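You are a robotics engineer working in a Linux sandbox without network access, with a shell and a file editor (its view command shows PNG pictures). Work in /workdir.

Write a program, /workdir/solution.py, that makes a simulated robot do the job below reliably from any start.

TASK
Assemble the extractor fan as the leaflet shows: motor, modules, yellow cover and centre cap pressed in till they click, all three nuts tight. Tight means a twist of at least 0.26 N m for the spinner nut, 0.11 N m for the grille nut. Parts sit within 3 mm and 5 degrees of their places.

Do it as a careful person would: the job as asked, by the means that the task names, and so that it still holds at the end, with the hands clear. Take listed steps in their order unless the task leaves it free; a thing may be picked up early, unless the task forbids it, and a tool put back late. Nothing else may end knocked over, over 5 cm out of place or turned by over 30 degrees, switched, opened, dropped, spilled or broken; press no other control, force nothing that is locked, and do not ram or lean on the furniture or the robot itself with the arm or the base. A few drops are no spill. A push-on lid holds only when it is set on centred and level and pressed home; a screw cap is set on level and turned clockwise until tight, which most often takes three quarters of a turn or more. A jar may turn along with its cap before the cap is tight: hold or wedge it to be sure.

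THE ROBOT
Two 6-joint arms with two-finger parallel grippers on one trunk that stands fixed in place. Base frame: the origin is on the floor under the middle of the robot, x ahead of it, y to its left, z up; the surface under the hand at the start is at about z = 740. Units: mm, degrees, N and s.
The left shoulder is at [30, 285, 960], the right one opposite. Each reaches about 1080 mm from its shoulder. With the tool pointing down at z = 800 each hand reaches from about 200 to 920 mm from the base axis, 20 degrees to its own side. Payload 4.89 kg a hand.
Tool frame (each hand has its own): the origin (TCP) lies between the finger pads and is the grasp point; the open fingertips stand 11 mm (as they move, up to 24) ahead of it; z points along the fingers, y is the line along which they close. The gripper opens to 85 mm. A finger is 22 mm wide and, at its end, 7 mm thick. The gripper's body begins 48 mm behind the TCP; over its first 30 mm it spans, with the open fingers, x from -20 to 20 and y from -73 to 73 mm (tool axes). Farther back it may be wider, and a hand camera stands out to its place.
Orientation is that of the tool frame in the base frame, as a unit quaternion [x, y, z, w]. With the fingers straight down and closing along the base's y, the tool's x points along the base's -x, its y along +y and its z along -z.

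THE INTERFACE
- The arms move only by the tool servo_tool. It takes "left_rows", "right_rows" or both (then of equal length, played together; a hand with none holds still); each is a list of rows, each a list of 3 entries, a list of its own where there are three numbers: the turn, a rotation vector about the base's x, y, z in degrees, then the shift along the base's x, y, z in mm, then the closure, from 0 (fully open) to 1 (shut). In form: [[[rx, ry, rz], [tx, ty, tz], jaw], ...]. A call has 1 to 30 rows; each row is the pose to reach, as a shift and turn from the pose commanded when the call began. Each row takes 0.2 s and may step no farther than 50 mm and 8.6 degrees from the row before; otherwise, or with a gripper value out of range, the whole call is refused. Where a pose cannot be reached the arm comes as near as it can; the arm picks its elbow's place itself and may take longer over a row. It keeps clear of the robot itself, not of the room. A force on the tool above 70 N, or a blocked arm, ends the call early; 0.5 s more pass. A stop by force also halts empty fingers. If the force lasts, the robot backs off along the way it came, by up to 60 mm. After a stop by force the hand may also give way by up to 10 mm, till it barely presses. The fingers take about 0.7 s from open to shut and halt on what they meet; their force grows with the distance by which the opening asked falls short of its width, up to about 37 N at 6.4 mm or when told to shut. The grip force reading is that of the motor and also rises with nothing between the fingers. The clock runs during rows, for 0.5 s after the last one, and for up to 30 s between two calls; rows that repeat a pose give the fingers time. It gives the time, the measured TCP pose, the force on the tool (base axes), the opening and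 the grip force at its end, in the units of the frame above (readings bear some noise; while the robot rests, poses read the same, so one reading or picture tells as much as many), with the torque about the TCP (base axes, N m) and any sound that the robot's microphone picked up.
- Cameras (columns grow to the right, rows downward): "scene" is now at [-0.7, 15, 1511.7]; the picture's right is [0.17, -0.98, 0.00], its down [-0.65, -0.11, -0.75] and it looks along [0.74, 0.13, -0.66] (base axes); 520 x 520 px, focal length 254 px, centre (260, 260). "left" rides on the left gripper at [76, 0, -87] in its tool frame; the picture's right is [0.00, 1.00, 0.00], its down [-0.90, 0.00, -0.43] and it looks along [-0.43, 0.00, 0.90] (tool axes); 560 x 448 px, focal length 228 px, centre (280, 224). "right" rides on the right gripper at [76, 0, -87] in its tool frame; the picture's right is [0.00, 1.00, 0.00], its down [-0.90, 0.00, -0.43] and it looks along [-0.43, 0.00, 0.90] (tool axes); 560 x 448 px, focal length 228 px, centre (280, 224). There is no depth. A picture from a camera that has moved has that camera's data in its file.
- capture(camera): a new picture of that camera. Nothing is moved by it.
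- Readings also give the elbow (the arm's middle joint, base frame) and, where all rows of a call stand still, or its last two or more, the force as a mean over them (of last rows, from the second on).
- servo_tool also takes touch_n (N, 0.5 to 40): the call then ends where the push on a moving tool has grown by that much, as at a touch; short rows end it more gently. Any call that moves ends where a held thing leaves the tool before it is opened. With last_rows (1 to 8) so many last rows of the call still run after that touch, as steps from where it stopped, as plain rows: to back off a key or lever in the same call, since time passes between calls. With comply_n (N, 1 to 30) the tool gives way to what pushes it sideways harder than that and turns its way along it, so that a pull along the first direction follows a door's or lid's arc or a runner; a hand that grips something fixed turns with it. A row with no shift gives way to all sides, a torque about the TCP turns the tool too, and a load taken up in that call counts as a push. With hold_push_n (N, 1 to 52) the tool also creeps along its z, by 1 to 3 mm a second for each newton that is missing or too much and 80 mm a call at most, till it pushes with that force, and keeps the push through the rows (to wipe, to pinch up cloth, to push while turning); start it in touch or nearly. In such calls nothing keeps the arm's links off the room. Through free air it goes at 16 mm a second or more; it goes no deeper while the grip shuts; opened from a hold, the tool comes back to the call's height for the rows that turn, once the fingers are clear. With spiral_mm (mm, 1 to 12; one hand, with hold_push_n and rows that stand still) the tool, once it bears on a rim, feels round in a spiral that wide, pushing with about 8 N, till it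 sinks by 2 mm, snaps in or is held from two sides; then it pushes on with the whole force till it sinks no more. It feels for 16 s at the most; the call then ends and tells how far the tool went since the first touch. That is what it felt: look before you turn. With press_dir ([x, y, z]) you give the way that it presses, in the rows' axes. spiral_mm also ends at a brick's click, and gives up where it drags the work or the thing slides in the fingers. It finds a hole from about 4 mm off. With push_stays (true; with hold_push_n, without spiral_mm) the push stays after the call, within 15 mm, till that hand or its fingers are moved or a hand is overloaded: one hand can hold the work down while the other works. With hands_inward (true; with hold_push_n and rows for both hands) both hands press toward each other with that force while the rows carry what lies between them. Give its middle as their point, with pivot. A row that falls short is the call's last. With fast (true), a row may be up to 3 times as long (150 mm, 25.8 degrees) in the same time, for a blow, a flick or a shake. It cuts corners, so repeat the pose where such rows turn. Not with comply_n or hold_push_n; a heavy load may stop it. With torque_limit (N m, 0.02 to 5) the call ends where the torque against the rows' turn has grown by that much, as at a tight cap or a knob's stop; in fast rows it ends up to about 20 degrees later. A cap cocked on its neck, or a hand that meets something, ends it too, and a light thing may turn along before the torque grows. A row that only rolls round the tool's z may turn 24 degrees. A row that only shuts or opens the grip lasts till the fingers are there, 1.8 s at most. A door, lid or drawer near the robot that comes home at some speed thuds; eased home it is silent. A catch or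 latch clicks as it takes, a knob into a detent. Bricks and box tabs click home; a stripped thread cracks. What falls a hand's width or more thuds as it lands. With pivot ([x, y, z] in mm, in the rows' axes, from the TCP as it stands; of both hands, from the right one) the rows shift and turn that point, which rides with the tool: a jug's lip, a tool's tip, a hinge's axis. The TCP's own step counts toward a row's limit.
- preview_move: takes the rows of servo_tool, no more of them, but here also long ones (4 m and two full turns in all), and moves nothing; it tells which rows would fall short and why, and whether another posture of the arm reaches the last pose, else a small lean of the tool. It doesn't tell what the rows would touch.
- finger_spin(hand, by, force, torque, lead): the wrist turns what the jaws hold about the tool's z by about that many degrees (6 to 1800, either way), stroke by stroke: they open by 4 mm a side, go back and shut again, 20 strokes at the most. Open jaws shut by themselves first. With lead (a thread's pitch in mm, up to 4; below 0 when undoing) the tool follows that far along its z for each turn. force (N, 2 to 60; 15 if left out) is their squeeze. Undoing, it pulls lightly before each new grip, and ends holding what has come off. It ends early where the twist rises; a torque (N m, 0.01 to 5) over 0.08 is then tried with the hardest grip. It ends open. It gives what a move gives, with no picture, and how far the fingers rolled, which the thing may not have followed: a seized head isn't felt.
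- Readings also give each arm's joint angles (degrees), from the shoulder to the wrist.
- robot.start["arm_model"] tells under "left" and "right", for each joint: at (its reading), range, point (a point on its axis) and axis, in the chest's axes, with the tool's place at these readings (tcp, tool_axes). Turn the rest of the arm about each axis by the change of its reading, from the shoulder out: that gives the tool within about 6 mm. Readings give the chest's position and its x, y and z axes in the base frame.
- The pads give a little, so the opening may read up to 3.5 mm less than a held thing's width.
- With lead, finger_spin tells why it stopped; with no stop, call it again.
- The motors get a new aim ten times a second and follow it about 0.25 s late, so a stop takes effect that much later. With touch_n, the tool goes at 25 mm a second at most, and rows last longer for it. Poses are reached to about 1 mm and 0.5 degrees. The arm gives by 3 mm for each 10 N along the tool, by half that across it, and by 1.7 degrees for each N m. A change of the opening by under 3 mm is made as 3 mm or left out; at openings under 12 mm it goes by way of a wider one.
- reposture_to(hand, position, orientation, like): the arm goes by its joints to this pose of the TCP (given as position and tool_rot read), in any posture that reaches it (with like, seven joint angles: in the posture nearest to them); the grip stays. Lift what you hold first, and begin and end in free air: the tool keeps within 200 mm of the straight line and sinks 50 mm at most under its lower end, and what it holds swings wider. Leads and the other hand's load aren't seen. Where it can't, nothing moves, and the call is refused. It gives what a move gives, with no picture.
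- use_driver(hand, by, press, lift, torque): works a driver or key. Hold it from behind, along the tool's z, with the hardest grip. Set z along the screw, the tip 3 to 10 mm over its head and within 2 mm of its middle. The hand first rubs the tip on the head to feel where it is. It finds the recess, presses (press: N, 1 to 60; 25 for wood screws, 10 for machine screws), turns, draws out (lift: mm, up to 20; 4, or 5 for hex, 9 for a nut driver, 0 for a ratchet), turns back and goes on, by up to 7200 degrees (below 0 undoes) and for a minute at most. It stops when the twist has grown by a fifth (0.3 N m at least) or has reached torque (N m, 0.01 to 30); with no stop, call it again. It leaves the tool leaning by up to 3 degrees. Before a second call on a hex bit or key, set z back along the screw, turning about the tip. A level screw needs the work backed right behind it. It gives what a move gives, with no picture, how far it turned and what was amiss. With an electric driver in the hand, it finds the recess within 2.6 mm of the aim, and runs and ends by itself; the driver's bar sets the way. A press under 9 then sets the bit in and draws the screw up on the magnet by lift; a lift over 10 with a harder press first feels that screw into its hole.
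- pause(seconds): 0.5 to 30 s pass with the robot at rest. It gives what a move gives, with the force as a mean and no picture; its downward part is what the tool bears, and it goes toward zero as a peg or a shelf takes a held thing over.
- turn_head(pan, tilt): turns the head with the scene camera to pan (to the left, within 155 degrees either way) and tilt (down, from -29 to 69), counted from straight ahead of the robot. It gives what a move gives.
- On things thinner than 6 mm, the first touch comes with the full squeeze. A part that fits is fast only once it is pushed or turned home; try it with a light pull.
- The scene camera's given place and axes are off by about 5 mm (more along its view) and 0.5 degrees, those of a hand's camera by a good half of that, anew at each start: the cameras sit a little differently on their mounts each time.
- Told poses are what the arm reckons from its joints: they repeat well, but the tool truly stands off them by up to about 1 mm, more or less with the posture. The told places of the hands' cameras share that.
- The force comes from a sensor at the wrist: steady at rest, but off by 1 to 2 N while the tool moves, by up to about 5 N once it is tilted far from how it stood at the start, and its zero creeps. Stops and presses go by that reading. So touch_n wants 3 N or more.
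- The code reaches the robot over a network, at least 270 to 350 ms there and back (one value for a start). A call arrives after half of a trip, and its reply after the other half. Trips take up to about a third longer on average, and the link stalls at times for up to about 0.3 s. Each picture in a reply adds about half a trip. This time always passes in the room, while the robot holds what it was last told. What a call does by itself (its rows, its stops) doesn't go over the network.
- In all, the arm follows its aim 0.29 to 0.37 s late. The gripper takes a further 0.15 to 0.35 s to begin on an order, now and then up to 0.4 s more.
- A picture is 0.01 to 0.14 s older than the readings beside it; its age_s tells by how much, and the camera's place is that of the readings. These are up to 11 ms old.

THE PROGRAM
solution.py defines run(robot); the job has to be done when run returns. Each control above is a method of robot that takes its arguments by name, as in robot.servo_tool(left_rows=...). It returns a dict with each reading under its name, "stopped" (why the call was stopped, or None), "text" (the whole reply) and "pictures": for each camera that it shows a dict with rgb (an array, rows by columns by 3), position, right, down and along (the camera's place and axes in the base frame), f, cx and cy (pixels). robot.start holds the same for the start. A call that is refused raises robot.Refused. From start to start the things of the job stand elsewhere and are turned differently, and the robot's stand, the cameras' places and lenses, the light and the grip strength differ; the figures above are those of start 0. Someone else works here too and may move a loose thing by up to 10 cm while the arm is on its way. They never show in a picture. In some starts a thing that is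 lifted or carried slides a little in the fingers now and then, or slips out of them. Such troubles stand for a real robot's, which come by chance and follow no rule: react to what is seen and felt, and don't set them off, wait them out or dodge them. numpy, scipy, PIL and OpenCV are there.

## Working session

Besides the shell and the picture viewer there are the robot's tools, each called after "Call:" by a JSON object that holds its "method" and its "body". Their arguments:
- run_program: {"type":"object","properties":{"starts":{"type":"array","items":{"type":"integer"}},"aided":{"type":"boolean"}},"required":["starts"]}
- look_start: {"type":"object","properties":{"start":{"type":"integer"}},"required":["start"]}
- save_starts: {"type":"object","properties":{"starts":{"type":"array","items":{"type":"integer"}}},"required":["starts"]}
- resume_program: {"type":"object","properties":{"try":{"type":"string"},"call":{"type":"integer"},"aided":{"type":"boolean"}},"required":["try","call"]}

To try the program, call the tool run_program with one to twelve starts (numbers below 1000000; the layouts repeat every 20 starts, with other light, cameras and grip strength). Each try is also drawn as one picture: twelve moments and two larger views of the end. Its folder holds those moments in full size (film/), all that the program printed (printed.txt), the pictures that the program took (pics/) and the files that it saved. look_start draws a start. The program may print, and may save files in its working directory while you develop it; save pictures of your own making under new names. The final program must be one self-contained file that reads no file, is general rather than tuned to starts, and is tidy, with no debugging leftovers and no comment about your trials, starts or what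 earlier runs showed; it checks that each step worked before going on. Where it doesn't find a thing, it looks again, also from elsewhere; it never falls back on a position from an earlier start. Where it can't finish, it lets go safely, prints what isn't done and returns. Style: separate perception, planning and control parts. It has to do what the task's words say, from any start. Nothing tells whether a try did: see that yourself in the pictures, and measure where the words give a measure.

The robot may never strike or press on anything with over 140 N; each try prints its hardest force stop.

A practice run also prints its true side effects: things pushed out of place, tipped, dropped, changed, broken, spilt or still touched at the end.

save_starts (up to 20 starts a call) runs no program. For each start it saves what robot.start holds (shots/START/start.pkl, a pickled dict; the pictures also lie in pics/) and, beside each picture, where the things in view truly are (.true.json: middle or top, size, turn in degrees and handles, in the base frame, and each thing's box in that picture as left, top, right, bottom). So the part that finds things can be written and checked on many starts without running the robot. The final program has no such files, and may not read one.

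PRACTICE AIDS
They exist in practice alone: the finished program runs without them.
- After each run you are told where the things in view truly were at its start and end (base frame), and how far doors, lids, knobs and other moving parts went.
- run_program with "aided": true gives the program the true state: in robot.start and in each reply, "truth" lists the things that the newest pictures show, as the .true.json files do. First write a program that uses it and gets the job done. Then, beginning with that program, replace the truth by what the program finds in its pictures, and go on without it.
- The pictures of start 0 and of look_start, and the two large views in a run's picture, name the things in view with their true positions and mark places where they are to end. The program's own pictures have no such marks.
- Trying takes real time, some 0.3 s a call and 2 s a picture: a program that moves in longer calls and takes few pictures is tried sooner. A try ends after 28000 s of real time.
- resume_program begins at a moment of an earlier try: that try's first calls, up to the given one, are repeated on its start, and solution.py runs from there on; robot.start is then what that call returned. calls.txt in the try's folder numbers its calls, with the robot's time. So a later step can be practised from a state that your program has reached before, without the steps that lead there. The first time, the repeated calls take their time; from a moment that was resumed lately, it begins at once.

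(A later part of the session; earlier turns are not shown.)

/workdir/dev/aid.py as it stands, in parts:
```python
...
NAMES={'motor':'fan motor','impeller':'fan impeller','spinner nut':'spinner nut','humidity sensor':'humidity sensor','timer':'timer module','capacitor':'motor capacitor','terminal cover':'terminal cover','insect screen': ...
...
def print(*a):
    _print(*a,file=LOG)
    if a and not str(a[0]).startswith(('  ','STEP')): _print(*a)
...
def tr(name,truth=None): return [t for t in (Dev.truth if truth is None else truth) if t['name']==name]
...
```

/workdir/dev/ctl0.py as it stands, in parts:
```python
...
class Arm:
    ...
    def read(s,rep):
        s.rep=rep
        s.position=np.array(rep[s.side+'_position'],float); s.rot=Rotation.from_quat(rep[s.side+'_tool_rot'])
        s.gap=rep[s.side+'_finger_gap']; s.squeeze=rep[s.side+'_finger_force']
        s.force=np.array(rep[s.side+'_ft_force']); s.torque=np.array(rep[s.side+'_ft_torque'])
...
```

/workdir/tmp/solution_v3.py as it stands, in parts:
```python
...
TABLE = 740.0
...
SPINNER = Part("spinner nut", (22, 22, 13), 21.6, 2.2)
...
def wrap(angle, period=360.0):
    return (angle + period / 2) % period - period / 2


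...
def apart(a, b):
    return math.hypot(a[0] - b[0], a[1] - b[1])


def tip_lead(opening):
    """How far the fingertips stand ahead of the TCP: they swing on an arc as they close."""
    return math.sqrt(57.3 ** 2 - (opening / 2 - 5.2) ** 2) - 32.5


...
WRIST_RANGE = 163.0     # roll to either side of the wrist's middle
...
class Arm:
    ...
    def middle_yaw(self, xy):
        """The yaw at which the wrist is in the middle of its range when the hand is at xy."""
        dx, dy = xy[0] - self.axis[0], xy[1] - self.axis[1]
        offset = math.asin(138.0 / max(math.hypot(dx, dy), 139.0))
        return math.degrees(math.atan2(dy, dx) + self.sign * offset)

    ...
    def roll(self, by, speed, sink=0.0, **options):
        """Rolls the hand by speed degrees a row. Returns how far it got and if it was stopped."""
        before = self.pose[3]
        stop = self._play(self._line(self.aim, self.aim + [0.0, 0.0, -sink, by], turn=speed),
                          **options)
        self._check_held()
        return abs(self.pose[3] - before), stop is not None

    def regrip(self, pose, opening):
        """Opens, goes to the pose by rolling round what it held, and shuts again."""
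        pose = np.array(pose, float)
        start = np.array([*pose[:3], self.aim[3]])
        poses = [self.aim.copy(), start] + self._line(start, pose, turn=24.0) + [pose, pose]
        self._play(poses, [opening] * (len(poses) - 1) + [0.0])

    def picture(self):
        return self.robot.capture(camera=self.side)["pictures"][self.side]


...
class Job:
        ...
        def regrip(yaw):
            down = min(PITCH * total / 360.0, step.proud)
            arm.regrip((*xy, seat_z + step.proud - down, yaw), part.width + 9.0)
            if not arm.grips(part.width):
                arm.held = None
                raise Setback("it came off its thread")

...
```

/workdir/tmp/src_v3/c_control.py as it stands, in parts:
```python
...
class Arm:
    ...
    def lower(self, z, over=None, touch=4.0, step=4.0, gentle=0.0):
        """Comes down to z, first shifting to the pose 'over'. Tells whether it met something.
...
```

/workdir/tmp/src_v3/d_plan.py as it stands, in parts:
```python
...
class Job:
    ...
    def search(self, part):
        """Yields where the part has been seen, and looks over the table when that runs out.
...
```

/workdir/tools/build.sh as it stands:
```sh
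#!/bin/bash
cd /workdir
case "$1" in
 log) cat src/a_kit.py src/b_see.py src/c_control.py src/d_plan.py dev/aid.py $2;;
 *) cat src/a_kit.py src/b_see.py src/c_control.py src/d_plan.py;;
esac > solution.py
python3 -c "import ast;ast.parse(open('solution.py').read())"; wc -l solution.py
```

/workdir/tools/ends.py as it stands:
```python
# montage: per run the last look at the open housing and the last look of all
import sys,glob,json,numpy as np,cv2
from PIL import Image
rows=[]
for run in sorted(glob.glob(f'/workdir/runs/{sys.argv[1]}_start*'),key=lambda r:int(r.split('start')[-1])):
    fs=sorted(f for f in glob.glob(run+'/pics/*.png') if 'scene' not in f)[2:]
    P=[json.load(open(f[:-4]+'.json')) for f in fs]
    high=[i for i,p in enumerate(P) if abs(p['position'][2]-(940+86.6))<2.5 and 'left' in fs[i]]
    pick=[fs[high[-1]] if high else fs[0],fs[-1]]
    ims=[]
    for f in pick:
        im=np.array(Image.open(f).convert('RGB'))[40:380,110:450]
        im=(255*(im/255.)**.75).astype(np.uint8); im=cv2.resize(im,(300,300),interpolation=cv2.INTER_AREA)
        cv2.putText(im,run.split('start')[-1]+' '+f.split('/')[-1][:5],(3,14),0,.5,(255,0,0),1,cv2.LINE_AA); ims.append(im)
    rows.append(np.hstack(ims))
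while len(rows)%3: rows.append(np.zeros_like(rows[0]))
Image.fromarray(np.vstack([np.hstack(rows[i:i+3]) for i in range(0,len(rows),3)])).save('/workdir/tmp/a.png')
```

View /workdir/tmp/a.png

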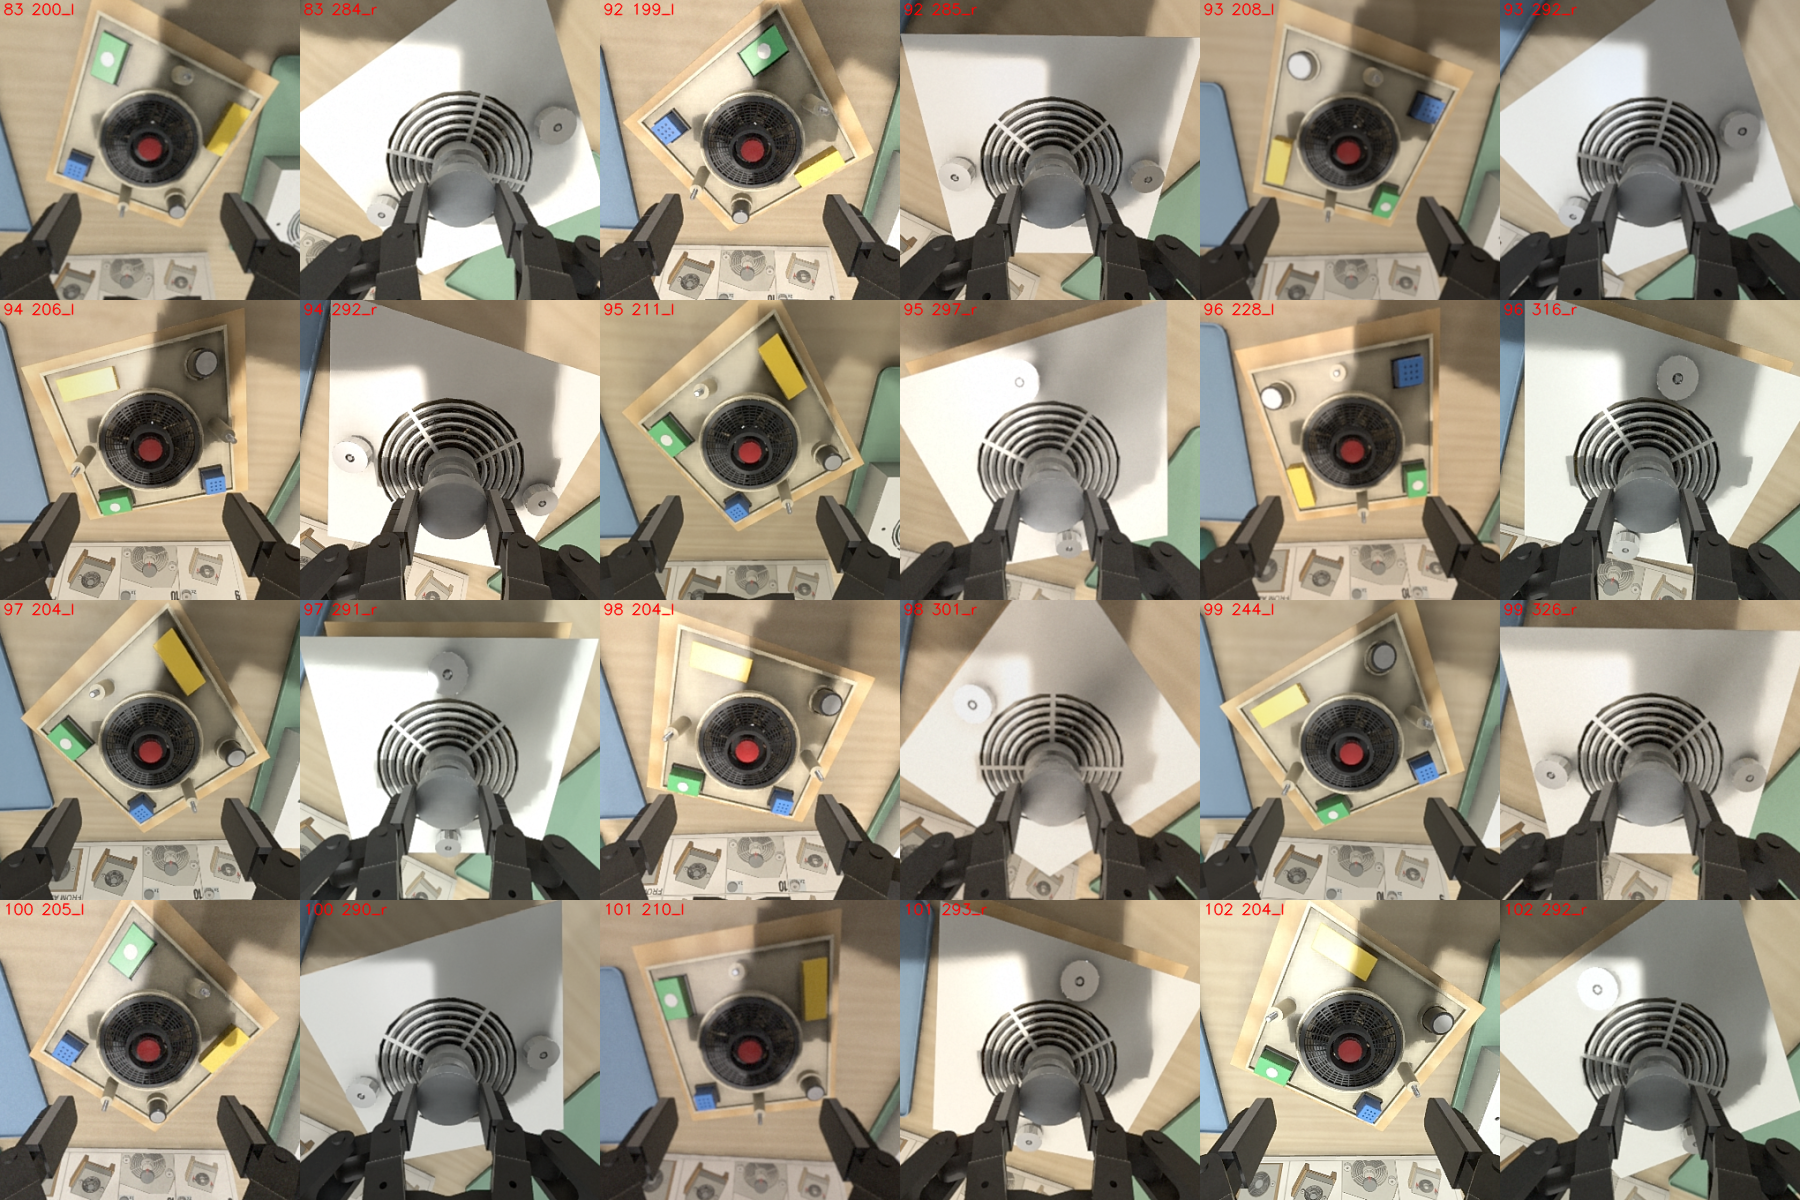

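Call:
{"method": "run_program", "body": {"starts": [103,104,105,106,107,108,109,110,111,112,113,114]}}

```text
start 103: the program ran to its end; ended at 749 s after 253 calls; force stops 0; side effects: none; picture: runs/035_start103/film.png
truly, at the start (base frame, mm): fan housing middle [580.0, 50.0, 802.0], turned -24.0 degrees; fan impeller middle [713.0, -233.0, 760.0], turned -92.0 degrees; motor capacitor middle [586.0, -360.0, 760.0], turned -92.0 degrees; insect screen middle [560.0, 320.0, 753.0], turned -90.0 degrees; front grille middle [725.0, 320.0, 778.0], turned -90.0 degrees; fan motor middle [720.0, -389.0, 782.0], turned -92.0 degrees; spinner nut middle [645.0, -397.0, 750.0], turned -92.0 degrees; timer module middle [601.0, -210.0, 756.0], turned -92.0 degrees; humidity sensor middle [606.0, -269.0, 756.0], turned -79.0 degrees; terminal cover middle [526.0, -223.0, 752.0], turned -92.0 degrees; grille nut middle [523.0, -313.0, 750.0], turned -92.0 degrees; grille nut middle [520.0, -388.0, 750.0], turned -92.0 degrees; centre cap middle [648.0, -322.0, 750.0], turned -92.0 degrees; module tray middle [628.0, -301.0, 745.0], turned -92.0 degrees; green parts tray middle [665.0, 320.0, 745.0], turned -90.0 degrees; yellow t-shirt middle [933.0, -405.0, 776.0], its own corners (two of the hem, then the upper outer ends) [[854.0, -410.0, 745.0], [926.0, -402.0, 745.0], [983.0, -504.0, 745.0], [878.0, -329.0, 745.0]], the middle of its top edge [1017.0, -428.0, 749.0], 21% lying open
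truly, at the end (base frame, mm): fan housing middle [579.0, 51.0, 802.0], turned -23.0 degrees; fan impeller middle [579.0, 52.0, 816.0], turned -67.0 degrees; motor capacitor middle [662.0, 84.0, 822.0], turned -71.0 degrees; insect screen middle [580.0, 50.0, 835.0], turned -120.0 degrees; front grille middle [579.0, 50.0, 836.0], turned -24.0 degrees; fan motor middle [579.0, 51.0, 804.0], turned -68.0 degrees; spinner nut middle [579.0, 51.0, 839.0], turned -84.0 degrees; terminal cover middle [566.0, 133.0, 815.0], turned -23.0 degrees; grille nut middle [646.0, 21.0, 857.0], turned -141.0 degrees; grille nut middle [512.0, 80.0, 857.0], turned 37.0 degrees; centre cap middle [579.0, 50.0, 870.0], turned -55.0 degrees; module tray middle [628.0, -301.0, 745.0], turned -92.0 degrees; green parts tray middle [665.0, 320.0, 745.0], turned -90.0 degrees
The fan is assembled.

start 104: the program ran to its end; ended at 755 s after 268 calls; force stops 0; side effects: none; picture: runs/035_start104/film.png
truly, at the start (base frame, mm): fan housing middle [622.0, 154.0, 802.0], turned 168.0 degrees; fan impeller middle [775.0, -119.0, 760.0], turned -96.0 degrees; motor capacitor middle [640.0, -236.0, 760.0], turned -96.0 degrees; insect screen middle [607.0, 429.0, 753.0], turned -90.0 degrees; front grille middle [772.0, 428.0, 778.0], turned -90.0 degrees; fan motor middle [772.0, -276.0, 782.0], turned -96.0 degrees; spinner nut middle [696.0, -278.0, 750.0], turned -96.0 degrees; timer module middle [666.0, -88.0, 756.0], turned -96.0 degrees; humidity sensor middle [650.0, -181.0, 756.0], turned -140.0 degrees; terminal cover middle [590.0, -95.0, 752.0], turned -96.0 degrees; grille nut middle [580.0, -185.0, 750.0], turned -96.0 degrees; grille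 nut middle [572.0, -259.0, 750.0], turned -96.0 degrees; centre cap middle [704.0, -203.0, 750.0], turned -96.0 degrees; green parts tray middle [712.0, 429.0, 745.0], turned -90.0 degrees; module tray middle [686.0, -181.0, 745.0], turned -96.0 degrees
truly, at the end (base frame, mm): fan housing middle [623.0, 154.0, 802.0], turned 164.0 degrees; fan impeller middle [624.0, 155.0, 816.0], turned -125.0 degrees; motor capacitor middle [546.0, 110.0, 822.0], turned 97.0 degrees; insect screen middle [624.0, 154.0, 835.0], turned -100.0 degrees; front grille middle [623.0, 154.0, 836.0], turned 164.0 degrees; fan motor middle [623.0, 154.0, 804.0], turned -84.0 degrees; spinner nut middle [623.0, 154.0, 839.0], turned -97.0 degrees; terminal cover middle [647.0, 74.0, 815.0], turned 164.0 degrees; grille nut middle [553.0, 174.0, 857.0], turned 42.0 degrees; centre cap middle [623.0, 154.0, 870.0], turned -66.0 degrees; green parts tray middle [712.0, 429.0, 745.0], turned -90.0 degrees; module tray middle [686.0, -181.0, 745.0], turned -96.0 degrees
Trying the motor again: the motor slipped out of the fingers.
The fan is assembled.

start 105: the program ran to its end; ended at 736 s after 255 calls; force stops 0; side effects: none; picture: runs/035_start105/film.png
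truly, at the start (base frame, mm): fan housing middle [711.0, 104.0, 802.0], turned -90.0 degrees; fan impeller middle [835.0, -189.0, 760.0], turned -90.0 degrees; motor capacitor middle [713.0, -320.0, 760.0], turned -90.0 degrees; insect screen middle [660.0, 370.0, 753.0], turned -90.0 degrees; front grille middle [825.0, 370.0, 778.0], turned -90.0 degrees; fan motor middle [848.0, -345.0, 782.0], turned -90.0 degrees; spinner nut middle [773.0, -355.0, 750.0], turned -90.0 degrees; timer module middle [723.0, -170.0, 756.0], turned -90.0 degrees; humidity sensor middle [705.0, -226.0, 756.0], turned -72.0 degrees; terminal cover middle [648.0, -186.0, 752.0], turned -90.0 degrees; grille nut middle [648.0, -276.0, 750.0], turned -90.0 degrees; grille nut middle [648.0, -351.0, 750.0], turned -90.0 degrees; centre cap middle [773.0, -280.0, 750.0], turned -90.0 degrees; module tray middle [753.0, -260.0, 745.0], turned -90.0 degrees
truly, at the end (base frame, mm): fan housing middle [712.0, 105.0, 802.0], turned -90.0 degrees; fan impeller middle [712.0, 106.0, 816.0], turned -72.0 degrees; motor capacitor middle [776.0, 43.0, 822.0], turned -135.0 degrees; insect screen middle [713.0, 104.0, 835.0], turned -98.0 degrees; front grille middle [712.0, 104.0, 836.0], turned -90.0 degrees; fan motor middle [712.0, 105.0, 804.0], turned -72.0 degrees; spinner nut middle [712.0, 105.0, 839.0], turned -89.0 degrees; terminal cover middle [783.0, 149.0, 815.0], turned -90.0 degrees; grille nut middle [712.0, 32.0, 857.0], turned 154.0 degrees; grille nut middle [713.0, 178.0, 857.0], turned -31.0 degrees; centre cap middle [712.0, 104.0, 870.0], turned -60.0 degrees; green parts tray middle [765.0, 370.0, 745.0], turned -90.0 degrees; module tray middle [753.0, -260.0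, 745.0], turned -90.0 degrees
The fan is assembled.

start 106: the program ran to its end; ended at 759 s after 258 calls; force stops 0; side effects: none; picture: runs/035_start106/film.png
truly, at the start (base frame, mm): fan housing middle [647.0, 77.0, 802.0], turned 146.0 degrees; fan impeller middle [779.0, -182.0, 760.0], turned -93.0 degrees; motor capacitor middle [650.0, -306.0, 760.0], turned -93.0 degrees; insect screen middle [615.0, 429.0, 753.0], turned -100.0 degrees; front grille middle [777.0, 400.0, 778.0], turned -100.0 degrees; fan motor middle [783.0, -338.0, 782.0], turned -93.0 degrees; spinner nut middle [708.0, -344.0, 750.0], turned -93.0 degrees; timer module middle [668.0, -156.0, 756.0], turned -93.0 degrees; humidity sensor middle [653.0, -221.0, 756.0], turned -93.0 degrees; terminal cover middle [593.0, -167.0, 752.0], turned -93.0 degrees; grille nut middle [587.0, -257.0, 750.0], turned -93.0 degrees; grille nut middle [583.0, -332.0, 750.0], turned -93.0 degrees; centre cap middle [712.0, -269.0, 750.0], turned -93.0 degrees; module tray middle [693.0, -248.0, 745.0], turned -93.0 degrees; green parts tray middle [718.0, 410.0, 745.0], turned -100.0 degrees
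truly, at the end (base frame, mm): fan housing middle [648.0, 76.0, 802.0], turned 146.0 degrees; fan impeller middle [647.0, 77.0, 816.0], turned -79.0 degrees; insect screen middle [648.0, 75.0, 835.0], turned -117.0 degrees; front grille middle [648.0, 75.0, 836.0], turned 146.0 degrees; fan motor middle [648.0, 76.0, 804.0], turned -82.0 degrees; grille nut middle [708.0, 35.0, 857.0], turned -154.0 degrees; grille nut middle [587.0, 116.0, 857.0], turned 28.0 degrees; centre cap middle [648.0, 75.0, 870.0], turned -67.0 degrees; green parts tray middle [718.0, 410.0, 745.0], turned -100.0 degrees; module tray middle [693.0, -248.0, 745.0], turned -93.0 degrees
The fan is assembled.

start 107: the program ran to its end; ended at 725 s after 254 calls; force stops 0; side effects: none; picture: runs/035_start107/film.png
truly, at the start (base frame, mm): fan housing middle [643.0, -47.0, 802.0], turned 14.0 degrees; fan impeller middle [729.0, -290.0, 760.0], turned -92.0 degrees; motor capacitor middle [602.0, -417.0, 760.0], turned -92.0 degrees; insect screen middle [560.0, 270.0, 753.0], turned -90.0 degrees; front grille middle [725.0, 270.0, 778.0], turned -90.0 degrees; fan motor middle [736.0, -447.0, 782.0], turned -92.0 degrees; spinner nut middle [661.0, -454.0, 750.0], turned -92.0 degrees; timer module middle [618.0, -268.0, 756.0], turned -92.0 degrees; humidity sensor middle [598.0, -316.0, 756.0], turned 36.0 degrees; terminal cover middle [542.0, -280.0, 752.0], turned -92.0 degrees; grille nut middle [539.0, -370.0, 750.0], turned -92.0 degrees; grille nut middle [536.0, -445.0, 750.0], turned -92.0 degrees; centre cap middle [664.0, -379.0, 750.0], turned -92.0 degrees; module tray middle [645.0, -359.0, 745.0], turned -92.0 degrees
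truly, at the end (base frame, mm): fan housing middle [643.0, -46.0, 802.0], turned 14.0 degrees; fan impeller middle [644.0, -45.0, 816.0], turned -93.0 degrees; motor capacitor middle [689.0, 31.0, 822.0], turned -34.0 degrees; insect screen middle [643.0, -46.0, 835.0], turned -113.0 degrees; front grille middle [644.0, -46.0, 836.0], turned 13.0 degrees; spinner nut middle [643.0, -46.0, 839.0], turned -107.0 degrees; terminal cover middle [583.0, 11.0, 815.0], turned 14.0 degrees; grille nut middle [714.0, -29.0, 857.0], turned -103.0 degrees; grille nut middle [573.0, -63.0, 857.0], turned 62.0 degrees; centre cap middle [644.0, -46.0, 870.0], turned -64.0 degrees; module tray middle [645.0, -359.0, 745.0], turned -92.0 degrees; green parts tray middle [665.0, 270.0, 745.0], turned -90.0 degrees
The fan is assembled.

start 108: the program ran to its end; ended at 753 s after 260 calls; force stops 0; side effects: none; picture: runs/035_start108/film.png
truly, at the start (base frame, mm): fan housing middle [518.0, 44.0, 802.0], turned -154.0 degrees; fan impeller middle [677.0, -219.0, 760.0], turned -90.0 degrees; motor capacitor middle [555.0, -350.0, 760.0], turned -90.0 degrees; insect screen middle [510.0, 320.0, 753.0], turned -90.0 degrees; front grille middle [675.0, 320.0, 778.0], turned -90.0 degrees; fan motor middle [690.0, -375.0, 782.0], turned -90.0 degrees; spinner nut middle [615.0, -385.0, 750.0], turned -90.0 degrees; timer module middle [565.0, -200.0, 756.0], turned -90.0 degrees; humidity sensor middle [553.0, -265.0, 756.0], turned -90.0 degrees; terminal cover middle [490.0, -215.0, 752.0], turned -90.0 degrees; grille nut middle [490.0, -305.0, 750.0], turned -90.0 degrees; grille nut middle [490.0, -380.0, 750.0], turned -90.0 degrees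; centre cap middle [641.0, -311.0, 750.0], turned 46.0 degrees; module tray middle [595.0, -290.0, 745.0], turned -90.0 degrees; green parts tray middle [615.0, 320.0, 745.0], turned -90.0 degrees; fan leaflet middle [879.0, -28.0, 873.0], turned -93.0 degrees
truly, at the end (base frame, mm): fan housing middle [518.0, 44.0, 802.0], turned -154.0 degrees; fan impeller middle [518.0, 46.0, 816.0], turned -76.0 degrees; motor capacitor middle [491.0, -40.0, 822.0], turned 162.0 degrees; insect screen middle [518.0, 44.0, 835.0], turned -117.0 degrees; front grille middle [518.0, 44.0, 836.0], turned -154.0 degrees; spinner nut middle [518.0, 44.0, 839.0], turned -92.0 degrees; terminal cover middle [589.0, 1.0, 815.0], turned -154.0 degrees; grille nut middle [452.0, 12.0, 857.0], turned 76.0 degrees; grille nut middle [583.0, 76.0, 857.0], turned -91.0 degrees; centre cap middle [518.0, 44.0, 870.0], turned 73.0 degrees; green parts tray middle [615.0, 320.0, 745.0], turned -90.0 degrees; module tray middle [595.0, -290.0, 745.0], turned -90.0 degrees
The fan is assembled.

start 109: the program ran to its end; ended at 726 s after 261 calls; force stops 0; side effects: none; picture: runs/035_start109/film.png
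truly, at the start (base frame, mm): fan housing middle [562.0, 131.0, 802.0], turned -120.0 degrees; fan impeller middle [664.0, -142.0, 760.0], turned -84.0 degrees; motor capacitor middle [556.0, -285.0, 760.0], turned -84.0 degrees; insect screen middle [510.0, 420.0, 753.0], turned -90.0 degrees; front grille middle [675.0, 420.0, 778.0], turned -90.0 degrees; fan motor middle [693.0, -296.0, 782.0], turned -84.0 degrees; spinner nut middle [619.0, -314.0, 750.0], turned -84.0 degrees; timer module middle [550.0, -135.0, 756.0], turned -84.0 degrees; humidity sensor middle [545.0, -201.0, 756.0], turned -84.0 degrees; terminal cover middle [477.0, -158.0, 752.0], turned -84.0 degrees; grille nut middle [487.0, -247.0, 750.0], turned -84.0 degrees; grille nut middle [494.0, -322.0, 750.0], turned -84.0 degrees; centre cap middle [611.0, -239.0, 750.0], turned -84.0 degrees; yellow t-shirt middle [883.0, -305.0, 776.0], its own corners (two of the hem, then the upper outer ends) [[804.0, -310.0, 745.0], [876.0, -302.0, 745.0], [933.0, -404.0, 745.0], [828.0, -229.0, 745.0]], the middle of its top edge [967.0, -328.0, 749.0], 21% lying open; green parts tray middle [615.0, 420.0, 745.0], turned -90.0 degrees; module tray middle [590.0, -221.0, 745.0], turned -84.0 degrees
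truly, at the end (base frame, mm): fan housing middle [563.0, 131.0, 802.0], turned -120.0 degrees; fan impeller middle [564.0, 132.0, 816.0], turned -110.0 degrees; motor capacitor middle [586.0, 45.0, 822.0], turned -159.0 degrees; insect screen middle [564.0, 131.0, 835.0], turned -104.0 degrees; front grille middle [563.0, 131.0, 836.0], turned -120.0 degrees; spinner nut middle [563.0, 131.0, 839.0], turned -66.0 degrees; terminal cover middle [646.0, 134.0, 815.0], turned -120.0 degrees; grille nut middle [600.0, 194.0, 857.0], turned -51.0 degrees; grille nut middle [526.0, 68.0, 857.0], turned 124.0 degrees; centre cap middle [563.0, 131.0, 870.0], turned -54.0 degrees; green parts tray middle [615.0, 420.0, 745.0], turned -90.0 degrees; module tray middle [589.0, -221.0, 745.0], turned -84.0 degrees
The fan is assembled.

start 110: the program ran to its end; ended at 731 s after 254 calls; force stops 0; side effects: none; picture: runs/035_start110/film.png
truly, at the start (base frame, mm): fan housing middle [619.0, -7.0, 802.0], turned -74.0 degrees; fan impeller middle [720.0, -252.0, 760.0], turned -87.0 degrees; motor capacitor middle [606.0, -391.0, 760.0], turned -87.0 degrees; insect screen middle [555.0, 291.0, 753.0], turned -94.0 degrees; front grille middle [720.0, 280.0, 778.0], turned -94.0 degrees; fan motor middle [743.0, -408.0, 782.0], turned -87.0 degrees; spinner nut middle [668.0, -422.0, 750.0], turned -87.0 degrees; timer module middle [607.0, -240.0, 756.0], turned -87.0 degrees; humidity sensor middle [599.0, -306.0, 756.0], turned -87.0 degrees; terminal cover middle [533.0, -260.0, 752.0], turned -87.0 degrees; grille nut middle [539.0, -350.0, 750.0], turned -87.0 degrees; grille nut middle [543.0, -425.0, 750.0], turned -87.0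 degrees; centre cap middle [664.0, -347.0, 750.0], turned -87.0 degrees; module tray middle [643.0, -328.0, 745.0], turned -87.0 degrees; green parts tray middle [660.0, 284.0, 745.0], turned -94.0 degrees; yellow t-shirt middle [933.0, -455.0, 776.0], its own corners (two of the hem, then the upper outer ends) [[854.0, -460.0, 745.0], [926.0, -452.0, 745.0], [983.0, -554.0, 745.0], [878.0, -379.0, 745.0]], the middle of its top edge [1017.0, -478.0, 749.0], 21% lying open
truly, at the end (base frame, mm): fan housing middle [620.0, -5.0, 802.0], turned -74.0 degrees; fan impeller middle [620.0, -5.0, 816.0], turned -65.0 degrees; motor capacitor middle [699.0, -48.0, 822.0], turned -115.0 degrees; insect screen middle [620.0, -5.0, 835.0], turned -114.0 degrees; front grille middle [621.0, -6.0, 836.0], turned -74.0 degrees; fan motor middle [620.0, -5.0, 804.0], turned -65.0 degrees; spinner nut middle [620.0, -5.0, 839.0], turned -81.0 degrees; terminal cover middle [675.0, 57.0, 815.0], turned -74.0 degrees; grille nut middle [640.0, -76.0, 857.0], turned 172.0 degrees; grille nut middle [600.0, 65.0, 857.0], turned -6.0 degrees; centre cap middle [621.0, -6.0, 870.0], turned -54.0 degrees; module tray middle [643.0, -328.0, 745.0], turned -87.0 degrees; green parts tray middle [660.0, 284.0, 745.0], turned -94.0 degrees
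The fan is assembled.

start 111: the program ran to its end; ended at 897 s after 317 calls; force stops 0; side effects: none; picture: runs/035_start111/film.png
truly, at the start (base frame, mm): fan housing middle [774.0, 136.0, 802.0], turned 94.0 degrees; fan impeller middle [872.0, -146.0, 760.0], turned -89.0 degrees; motor capacitor middle [753.0, -280.0, 760.0], turned -89.0 degrees; insect screen middle [710.0, 439.0, 753.0], turned -90.0 degrees; front grille middle [875.0, 440.0, 778.0], turned -90.0 degrees; fan motor middle [889.0, -302.0, 782.0], turned -89.0 degrees; spinner nut middle [814.0, -313.0, 750.0], turned -89.0 degrees; timer module middle [760.0, -130.0, 756.0], turned -89.0 degrees; humidity sensor middle [749.0, -195.0, 756.0], turned -89.0 degrees; terminal cover middle [685.0, -146.0, 752.0], turned -89.0 degrees; grille nut middle [687.0, -236.0, 750.0], turned -89.0 degrees; grille nut middle [689.0, -311.0, 750.0], turned -89.0 degrees; centre cap middle [812.0, -238.0, 750.0], turned -89.0 degrees; module tray middle [792.0, -219.0, 745.0], turned -89.0 degrees; green parts tray middle [815.0, 440.0, 745.0], turned -90.0 degrees
truly, at the end (base frame, mm): fan housing middle [776.0, 135.0, 802.0], turned 94.0 degrees; fan impeller middle [776.0, 136.0, 816.0], turned -110.0 degrees; insect screen middle [775.0, 135.0, 835.0], turned -107.0 degrees; front grille middle [776.0, 135.0, 836.0], turned 94.0 degrees; fan motor middle [776.0, 135.0, 804.0], turned -110.0 degrees; grille nut middle [770.0, 208.0, 857.0], turned -21.0 degrees; grille nut middle [781.0, 62.0, 857.0], turned 161.0 degrees; centre cap middle [776.0, 135.0, 870.0], turned -98.0 degrees
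The fan is assembled.

start 112: the program ran to its end; ended at 731 s after 254 calls; force stops 0; side effects: none; picture: runs/035_start112/film.png
truly, at the start (base frame, mm): fan housing middle [541.0, 37.0, 802.0], turned -52.0 degrees; fan impeller middle [664.0, -229.0, 760.0], turned -94.0 degrees; motor capacitor middle [534.0, -352.0, 760.0], turned -94.0 degrees; insect screen middle [508.0, 344.0, 753.0], turned -89.0 degrees; front grille middle [673.0, 347.0, 778.0], turned -89.0 degrees; fan motor middle [667.0, -386.0, 782.0], turned -94.0 degrees; spinner nut middle [592.0, -391.0, 750.0], turned -94.0 degrees; timer module middle [554.0, -203.0, 756.0], turned -94.0 degrees; humidity sensor middle [568.0, -255.0, 756.0], turned 33.0 degrees; terminal cover middle [478.0, -213.0, 752.0], turned -94.0 degrees; grille nut middle [472.0, -303.0, 750.0], turned -94.0 degrees; grille nut middle [467.0, -378.0, 750.0], turned -94.0 degrees; centre cap middle [597.0, -316.0, 750.0], turned -94.0 degrees; yellow t-shirt middle [883.0, -405.0, 776.0], its own corners (two of the hem, then the upper outer ends) [[804.0, -410.0, 745.0], [876.0, -402.0, 745.0], [933.0, -504.0, 745.0], [828.0, -329.0, 745.0]], the middle of its top edge [967.0, -428.0, 749.0], 21% lying open; small washing tub middle [880.0, -415.0, 785.0], turned -90.0 degrees; module tray middle [578.0, -295.0, 745.0], turned -94.0 degrees
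truly, at the end (base frame, mm): fan housing middle [543.0, 37.0, 802.0], turned -52.0 degrees; fan impeller middle [543.0, 38.0, 816.0], turned -67.0 degrees; motor capacitor middle [632.0, 28.0, 822.0], turned -102.0 degrees; insect screen middle [544.0, 37.0, 835.0], turned -121.0 degrees; front grille middle [543.0, 37.0, 836.0], turned -52.0 degrees; spinner nut middle [543.0, 37.0, 839.0], turned -83.0 degrees; terminal cover middle [571.0, 115.0, 815.0], turned -52.0 degrees; grille nut middle [588.0, -21.0, 857.0], turned -171.0 degrees; grille nut middle [498.0, 95.0, 857.0], turned 4.0 degrees; centre cap middle [543.0, 37.0, 870.0], turned -55.0 degrees; module tray middle [578.0, -295.0, 745.0], turned -94.0 degrees; green parts tray middle [613.0, 346.0, 745.0], turned -89.0 degrees
The fan is assembled.

start 113: the program ran to its end; ended at 735 s after 254 calls; force stops 0; side effects: none; picture: runs/035_start113/film.png
truly, at the start (base frame, mm): fan housing middle [558.0, 108.0, 802.0], turned 163.0 degrees; fan impeller middle [726.0, -138.0, 760.0], turned -93.0 degrees; motor capacitor middle [598.0, -263.0, 760.0], turned -93.0 degrees; insect screen middle [560.0, 420.0, 753.0], turned -90.0 degrees; front grille middle [725.0, 420.0, 778.0], turned -90.0 degrees; fan motor middle [731.0, -295.0, 782.0], turned -93.0 degrees; spinner nut middle [656.0, -301.0, 750.0], turned -93.0 degrees; timer module middle [615.0, -114.0, 756.0], turned -93.0 degrees; humidity sensor middle [600.0, -178.0, 756.0], turned -93.0 degrees; terminal cover middle [540.0, -125.0, 752.0], turned -93.0 degrees; grille nut middle [535.0, -215.0, 750.0], turned -93.0 degrees; grille nut middle [531.0, -290.0, 750.0], turned -93.0 degrees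; centre cap middle [659.0, -237.0, 750.0], turned 137.0 degrees; module tray middle [641.0, -205.0, 745.0], turned -93.0 degrees; fan leaflet middle [917.0, 63.0, 873.0], turned -88.0 degrees; green parts tray middle [665.0, 420.0, 745.0], turned -90.0 degrees
truly, at the end (base frame, mm): fan housing middle [559.0, 108.0, 802.0], turned 163.0 degrees; fan impeller middle [558.0, 110.0, 816.0], turned -81.0 degrees; motor capacitor middle [481.0, 65.0, 822.0], turned 100.0 degrees; insect screen middle [558.0, 108.0, 835.0], turned -105.0 degrees; front grille middle [559.0, 108.0, 836.0], turned 163.0 degrees; spinner nut middle [559.0, 108.0, 839.0], turned -98.0 degrees; terminal cover middle [582.0, 28.0, 815.0], turned 163.0 degrees; grille nut middle [629.0, 87.0, 857.0], turned -133.0 degrees; grille nut middle [489.0, 129.0, 857.0], turned 44.0 degrees; centre cap middle [559.0, 108.0, 870.0], turned 165.0 degrees; green parts tray middle [665.0, 420.0, 745.0], turned -90.0 degrees; module tray middle [641.0, -205.0, 745.0], turned -93.0 degrees
The fan is assembled.

start 114: the program ran to its end; ended at 724 s after 259 calls; force stops 0; side effects: none; picture: runs/035_start114/film.png
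truly, at the start (base frame, mm): fan housing middle [669.0, 118.0, 802.0], turned 107.0 degrees; fan impeller middle [777.0, -119.0, 760.0], turned -90.0 degrees; motor capacitor middle [655.0, -250.0, 760.0], turned -90.0 degrees; insect screen middle [646.0, 475.0, 753.0], turned -100.0 degrees; front grille middle [808.0, 446.0, 778.0], turned -100.0 degrees; fan motor middle [790.0, -275.0, 782.0], turned -90.0 degrees; spinner nut middle [715.0, -285.0, 750.0], turned -90.0 degrees; timer module middle [665.0, -100.0, 756.0], turned -90.0 degrees; humidity sensor middle [653.0, -165.0, 756.0], turned -90.0 degrees; terminal cover middle [590.0, -115.0, 752.0], turned -90.0 degrees; grille nut middle [590.0, -205.0, 750.0], turned -90.0 degrees; grille nut middle [590.0, -280.0, 750.0], turned -90.0 degrees; centre cap middle [739.0, -210.0, 750.0], turned 116.0 degrees; module tray middle [695.0, -190.0, 745.0], turned -90.0 degrees; green parts tray middle [749.0, 457.0, 745.0], turned -100.0 degrees
truly, at the end (base frame, mm): fan housing middle [669.0, 119.0, 802.0], turned 107.0 degrees; fan impeller middle [670.0, 120.0, 816.0], turned -117.0 degrees; motor capacitor middle [589.0, 160.0, 822.0], turned 62.0 degrees; insect screen middle [669.0, 119.0, 835.0], turned -108.0 degrees; front grille middle [669.0, 119.0, 836.0], turned 107.0 degrees; spinner nut middle [669.0, 119.0, 839.0], turned -88.0 degrees; terminal cover middle [615.0, 55.0, 815.0], turned 107.0 degrees; grille nut middle [647.0, 189.0, 857.0], turned -11.0 degrees; grille nut middle [690.0, 49.0, 857.0], turned 171.0 degrees; centre cap middle [669.0, 119.0, 870.0], turned 148.0 degrees; green parts tray middle [749.0, 457.0, 745.0], turned -100.0 degrees; module tray middle [695.0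, -190.0, 745.0], turned -90.0 degrees
The fan is assembled.
```

```bash
cd /workdir; ./py tools/ends.py 035
```

```text
(no output)
```

View /workdir/tmp/a.png

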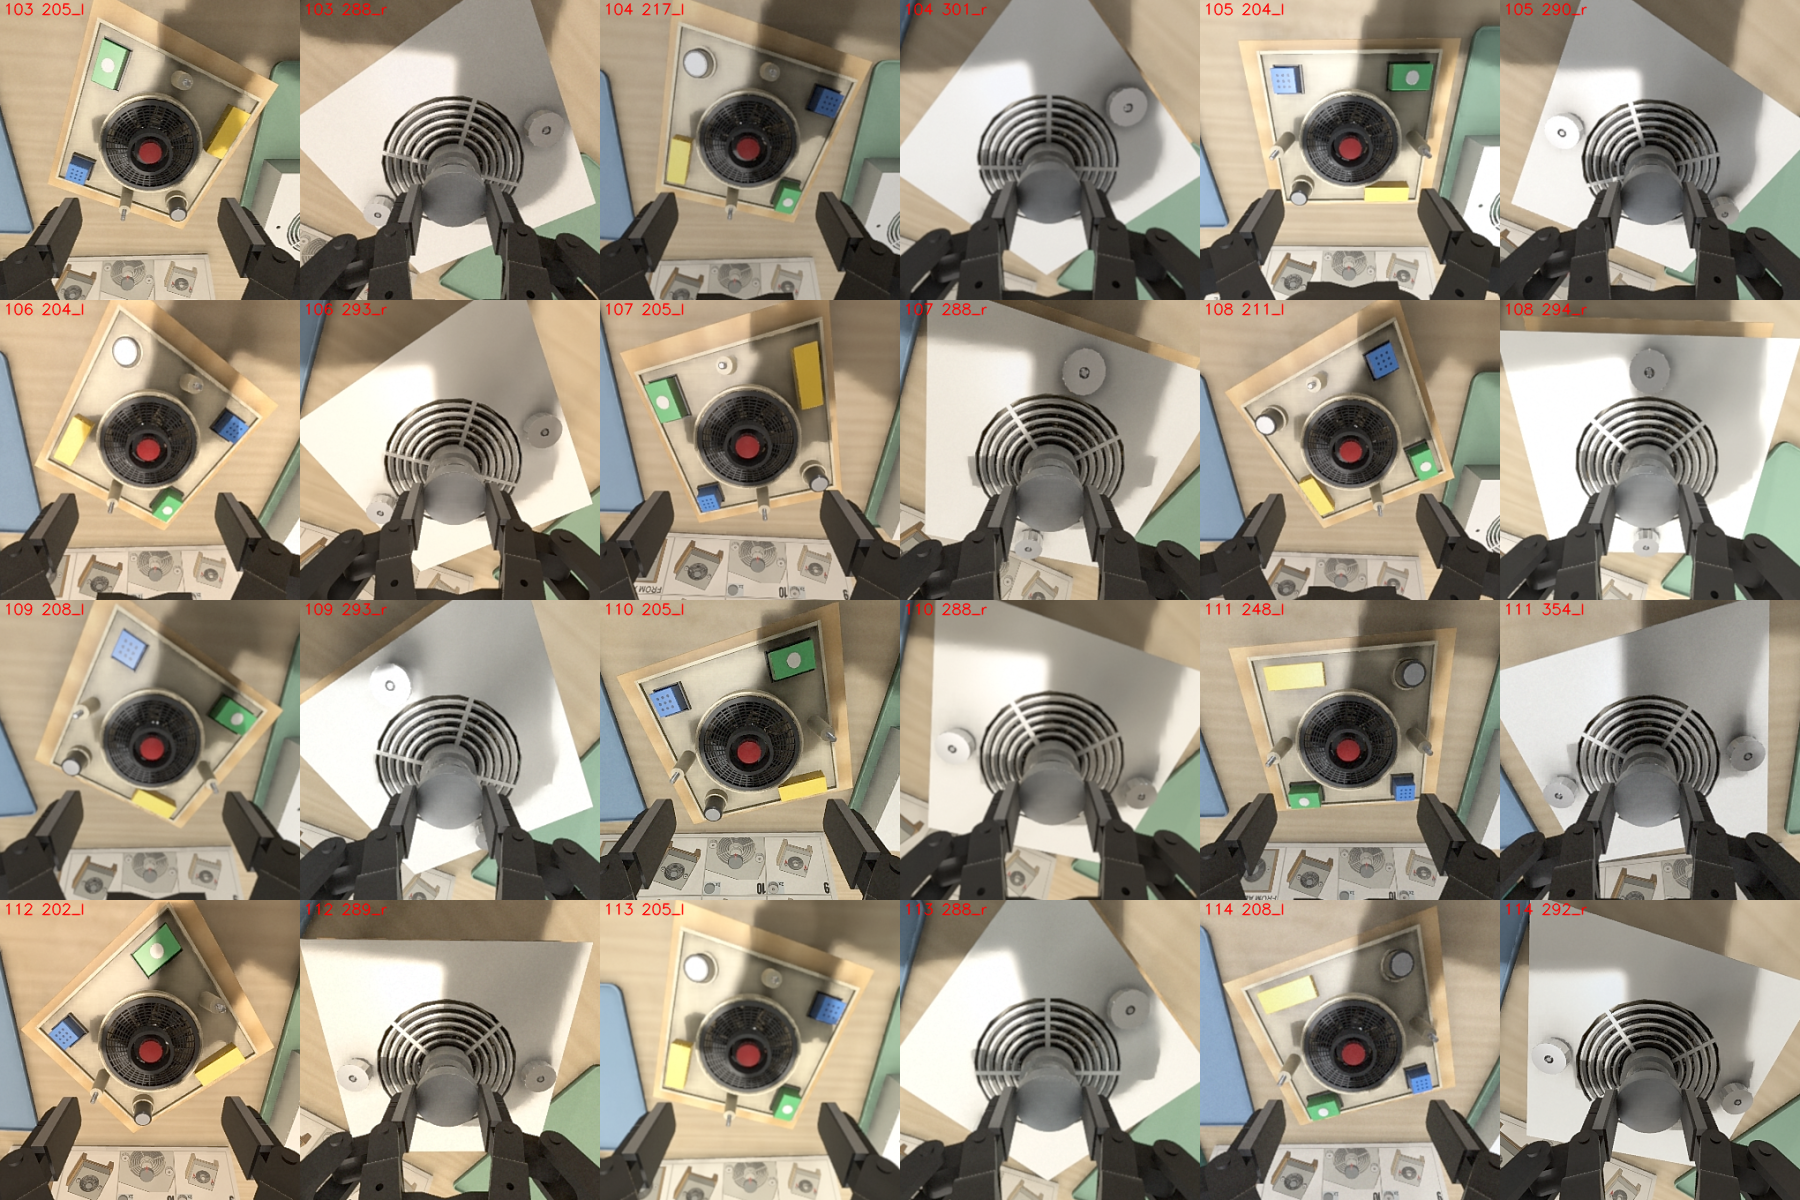

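```bash
cd /workdir && cat > tmp/tw.py <<'EOF'
import glob,re,numpy as np
out={'spinner nut':[],'grille nut':[]}
for f in sorted(glob.glob('runs/03[12]_*/log.txt')+glob.glob('runs/02[289]_*/log.txt')):
    txt=open(f).read()
    for blk in re.split(r'(?m)^STEP ',txt)[1:]:
        name=blk.split(' t=')[0]
        if name not in out or 'Stopped' in blk: continue
        rows=[(float(m.group(1)),l) for l in blk.split('\n') for m in [re.search(r'Tz=(-?[\d.]+)',l)] if m]
        idx=[i for i,(t,l) in enumerate(rows) if 'torque_limit' in l]
        if not idx: continue
        i=idx[-1]
        out[name].append((f.split('/')[1],abs(rows[i][0]),abs(rows[i+1][0]),'stop' in rows[i][1].lower(),re.search(r'g=[\d.]+/(\d+)',rows[i][1]).group(1)))
for k,v in out.items():
    a=np.array([x[1:3] for x in v]); print(k,len(v),'probe stops',sum(x[3] for x in v),'twist at probe end min/median',a[:,0].min(),np.median(a[:,0]),'after last turn min/median/max',a[:,1].min(),np.median(a[:,1]),a[:,1].max())
    print(sorted(v,key=lambda x:max(x[1:3]))[:5])
EOF
./py tmp/tw.py; grep -B1 -A2 "torque_limit': 0.3" runs/032_start*/log.txt | tail -8 | cut -c1-330
./py - <<'EOF'
import glob,numpy as np
from PIL import Image
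fs=sorted(glob.glob('/workdir/runs/035_start104/pics/*_right.png'))[-6:]
print([f[-13:] for f in fs])
ims=[np.array(Image.open(f).convert('RGB')) for f in fs]
Image.fromarray(np.vstack([np.hstack(ims[:3]),np.hstack(ims[3:])])).resize((1260,672)).save('/workdir/tmp/a.png')
EOF
```

```text
spinner nut 40 probe stops 40 twist at probe end min/median 0.08 0.155 after last turn min/median/max 0.06 0.155 0.21
[('029_start51', 0.09, 0.06, True, '30'), ('022_start51', 0.1, 0.08, True, '30'), ('028_start42', 0.08, 0.11, True, '33'), ('022_start39', 0.11, 0.12, True, '28'), ('022_start48', 0.12, 0.12, True, '28')]
grille nut 74 probe stops 74 twist at probe end min/median 0.03 0.17 after last turn min/median/max 0.11 0.225 0.33
[('022_start44', 0.16, 0.17, True, '42'), ('031_start25', 0.12, 0.17, True, '40'), ('031_start47', 0.17, 0.11, True, '37'), ('022_start25', 0.16, 0.18, True, '40'), ('022_start40', 0.17, 0.18, True, '32')]
runs/032_start35/log.txt-  #105 t=311.4 r n=3 p=[722.8, -12.2, 858.9] y=98 F=[0.2, -0.4, 0.2] Tz=-0.01 g=31.5/0   |  nut[722, -11, 832, -49, 0] sing[722, -11, 740, 29, 0]
--
runs/032_start40/log.txt-  #87 t=269.1 r n=5 p=[580.9, 124.2, 859.2] y=169 F=[-0.1, 0.1, 0.3] Tz=0.02 g=21.7/32   |  nut[581, 124, 832, 18, 0] sing[581, 124, 740, -38, 0]
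runs/032_start40/log.txt:  #88 t=274.4 r n=29 p=[580.9, 124.3, 859.1] y=134 F=[0.3, -0.2, -0.3] Tz=-0.21 g=21.7/32 {'torque_limit': 0.3} ['stopped in row 10 (right hand): the torque grew by the amoun..e is now the measured one'] |  nut[581, 124, 832, -15, 0] sing[581, 124, 740, -38, 0]
runs/032_start40/log.txt-  #89 t=276.7 r n=5 p=[580.9, 124.3, 859.1] y=135 F=[0.1, -0.1, -0.3] Tz=0.0 g=21.7/31   |  nut[581, 124, 832, -14, 0] sing[581, 124, 740, -38, 0]
runs/032_start40/log.txt:  #90 t=278.1 r n=15 p=[580.9, 124.4, 859.1] y=133 F=[-0.1, -0.2, 0.6] Tz=-0.17 g=21.7/32 {'torque_limit': 0.3} ['stopped in row 3 (right hand): the torque grew by the amount..e is now the measured one'] |  nut[581, 124, 832, -16, 0] sing[581, 124, 740, -38, 0]
runs/032_start40/log.txt-  #91 t=280.9 r n=9 p=[580.7, 124.7, 858.9] y=109 F=[0.6, -0.2, -0.6] Tz=0.15 g=22.0/32   |  nut[581, 124, 832, -28, 0] sing[581, 124, 740, -39, 0]
runs/032_start40/log.txt-  #92 t=282.7 r n=3 p=[580.7, 124.7, 858.9] y=109 F=[-0.1, 0.1, -0.3] Tz=0.01 g=31.9/0   |  nut[581, 124, 832, -28, 0] sing[581, 124, 740, -39, 0]
['264_right.png', '267_right.png', '269_right.png', '296_right.png', '299_right.png', '301_right.png']
```

View /workdir/tmp/a.png

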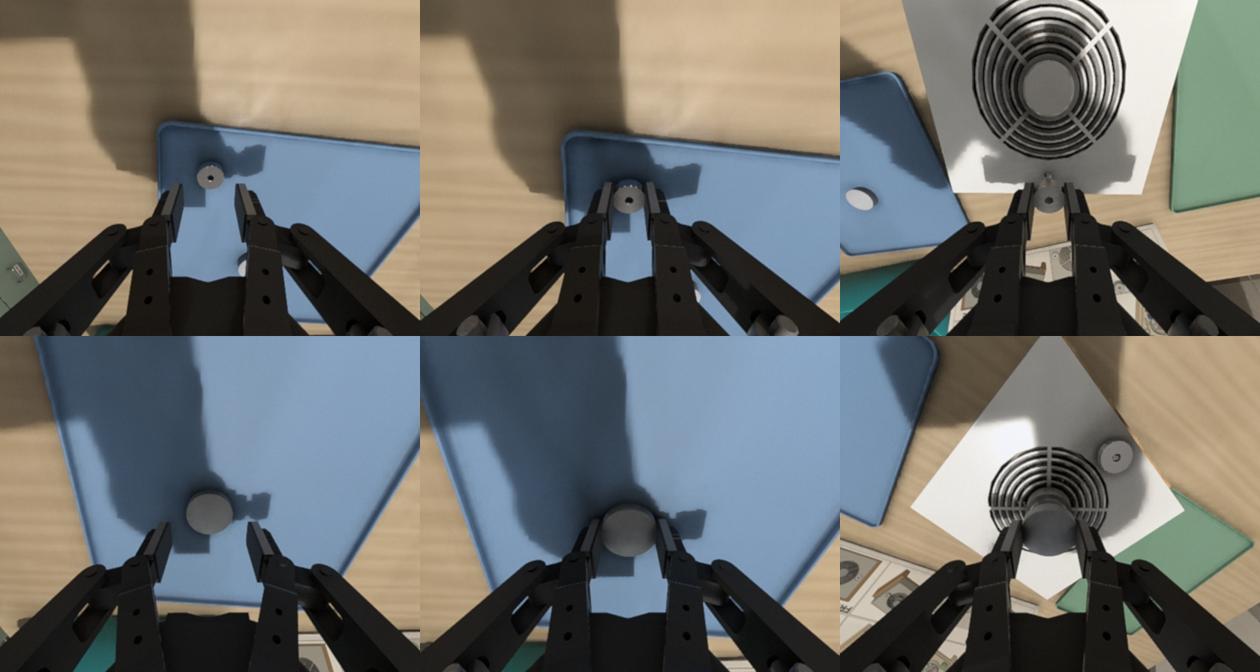

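```bash
cd /workdir && cat > dev/twist.py <<'EOF'
# ---- dev: independent measure of tightness after each nut
_screw=Job.screw
def screw(self,arm,step):
    _screw(self,arm,step)
    part=step.part; xyz=arm.aim[:3].copy(); xyz[2]=TABLE+step.seat+part.grip+tip_lead(part.width)
    middle=arm.middle_yaw(arm.aim)
    def yaws():
        g=lambda n:(sorted(tr(n),key=lambda t:apart(t['centre'],xyz))+[{'yaw':float('nan')}])[0]['yaw']
        return np.array([g(NAMES[part.name]),g('fan motor' if part is SPINNER else 'fan housing'),g('fan housing')])
    out=[]
    for limit in (step.twist,step.twist+0.03):
        arm.regrip((*xyz,max(arm.aim[3],middle-WRIST_RANGE+100.0)),part.width+9.0)
        arm.picture(); a=yaws(); t0=arm.twist
        got,stopped=arm.roll(-29.0,1.0,torque_limit=limit)
        d=wrap(yaws()-a)
        out.append(f"limit {limit:.2f} from {t0}: stopped {stopped} hand {got:.1f} nut {d[0]:.1f} base {d[1]:.1f} rest {arm.twist}")
    print('TW',part.name,'|',' | '.join(out))
Job.screw=screw
EOF
tools/build.sh log dev/twist.py
```

```text
1621 solution.py
```

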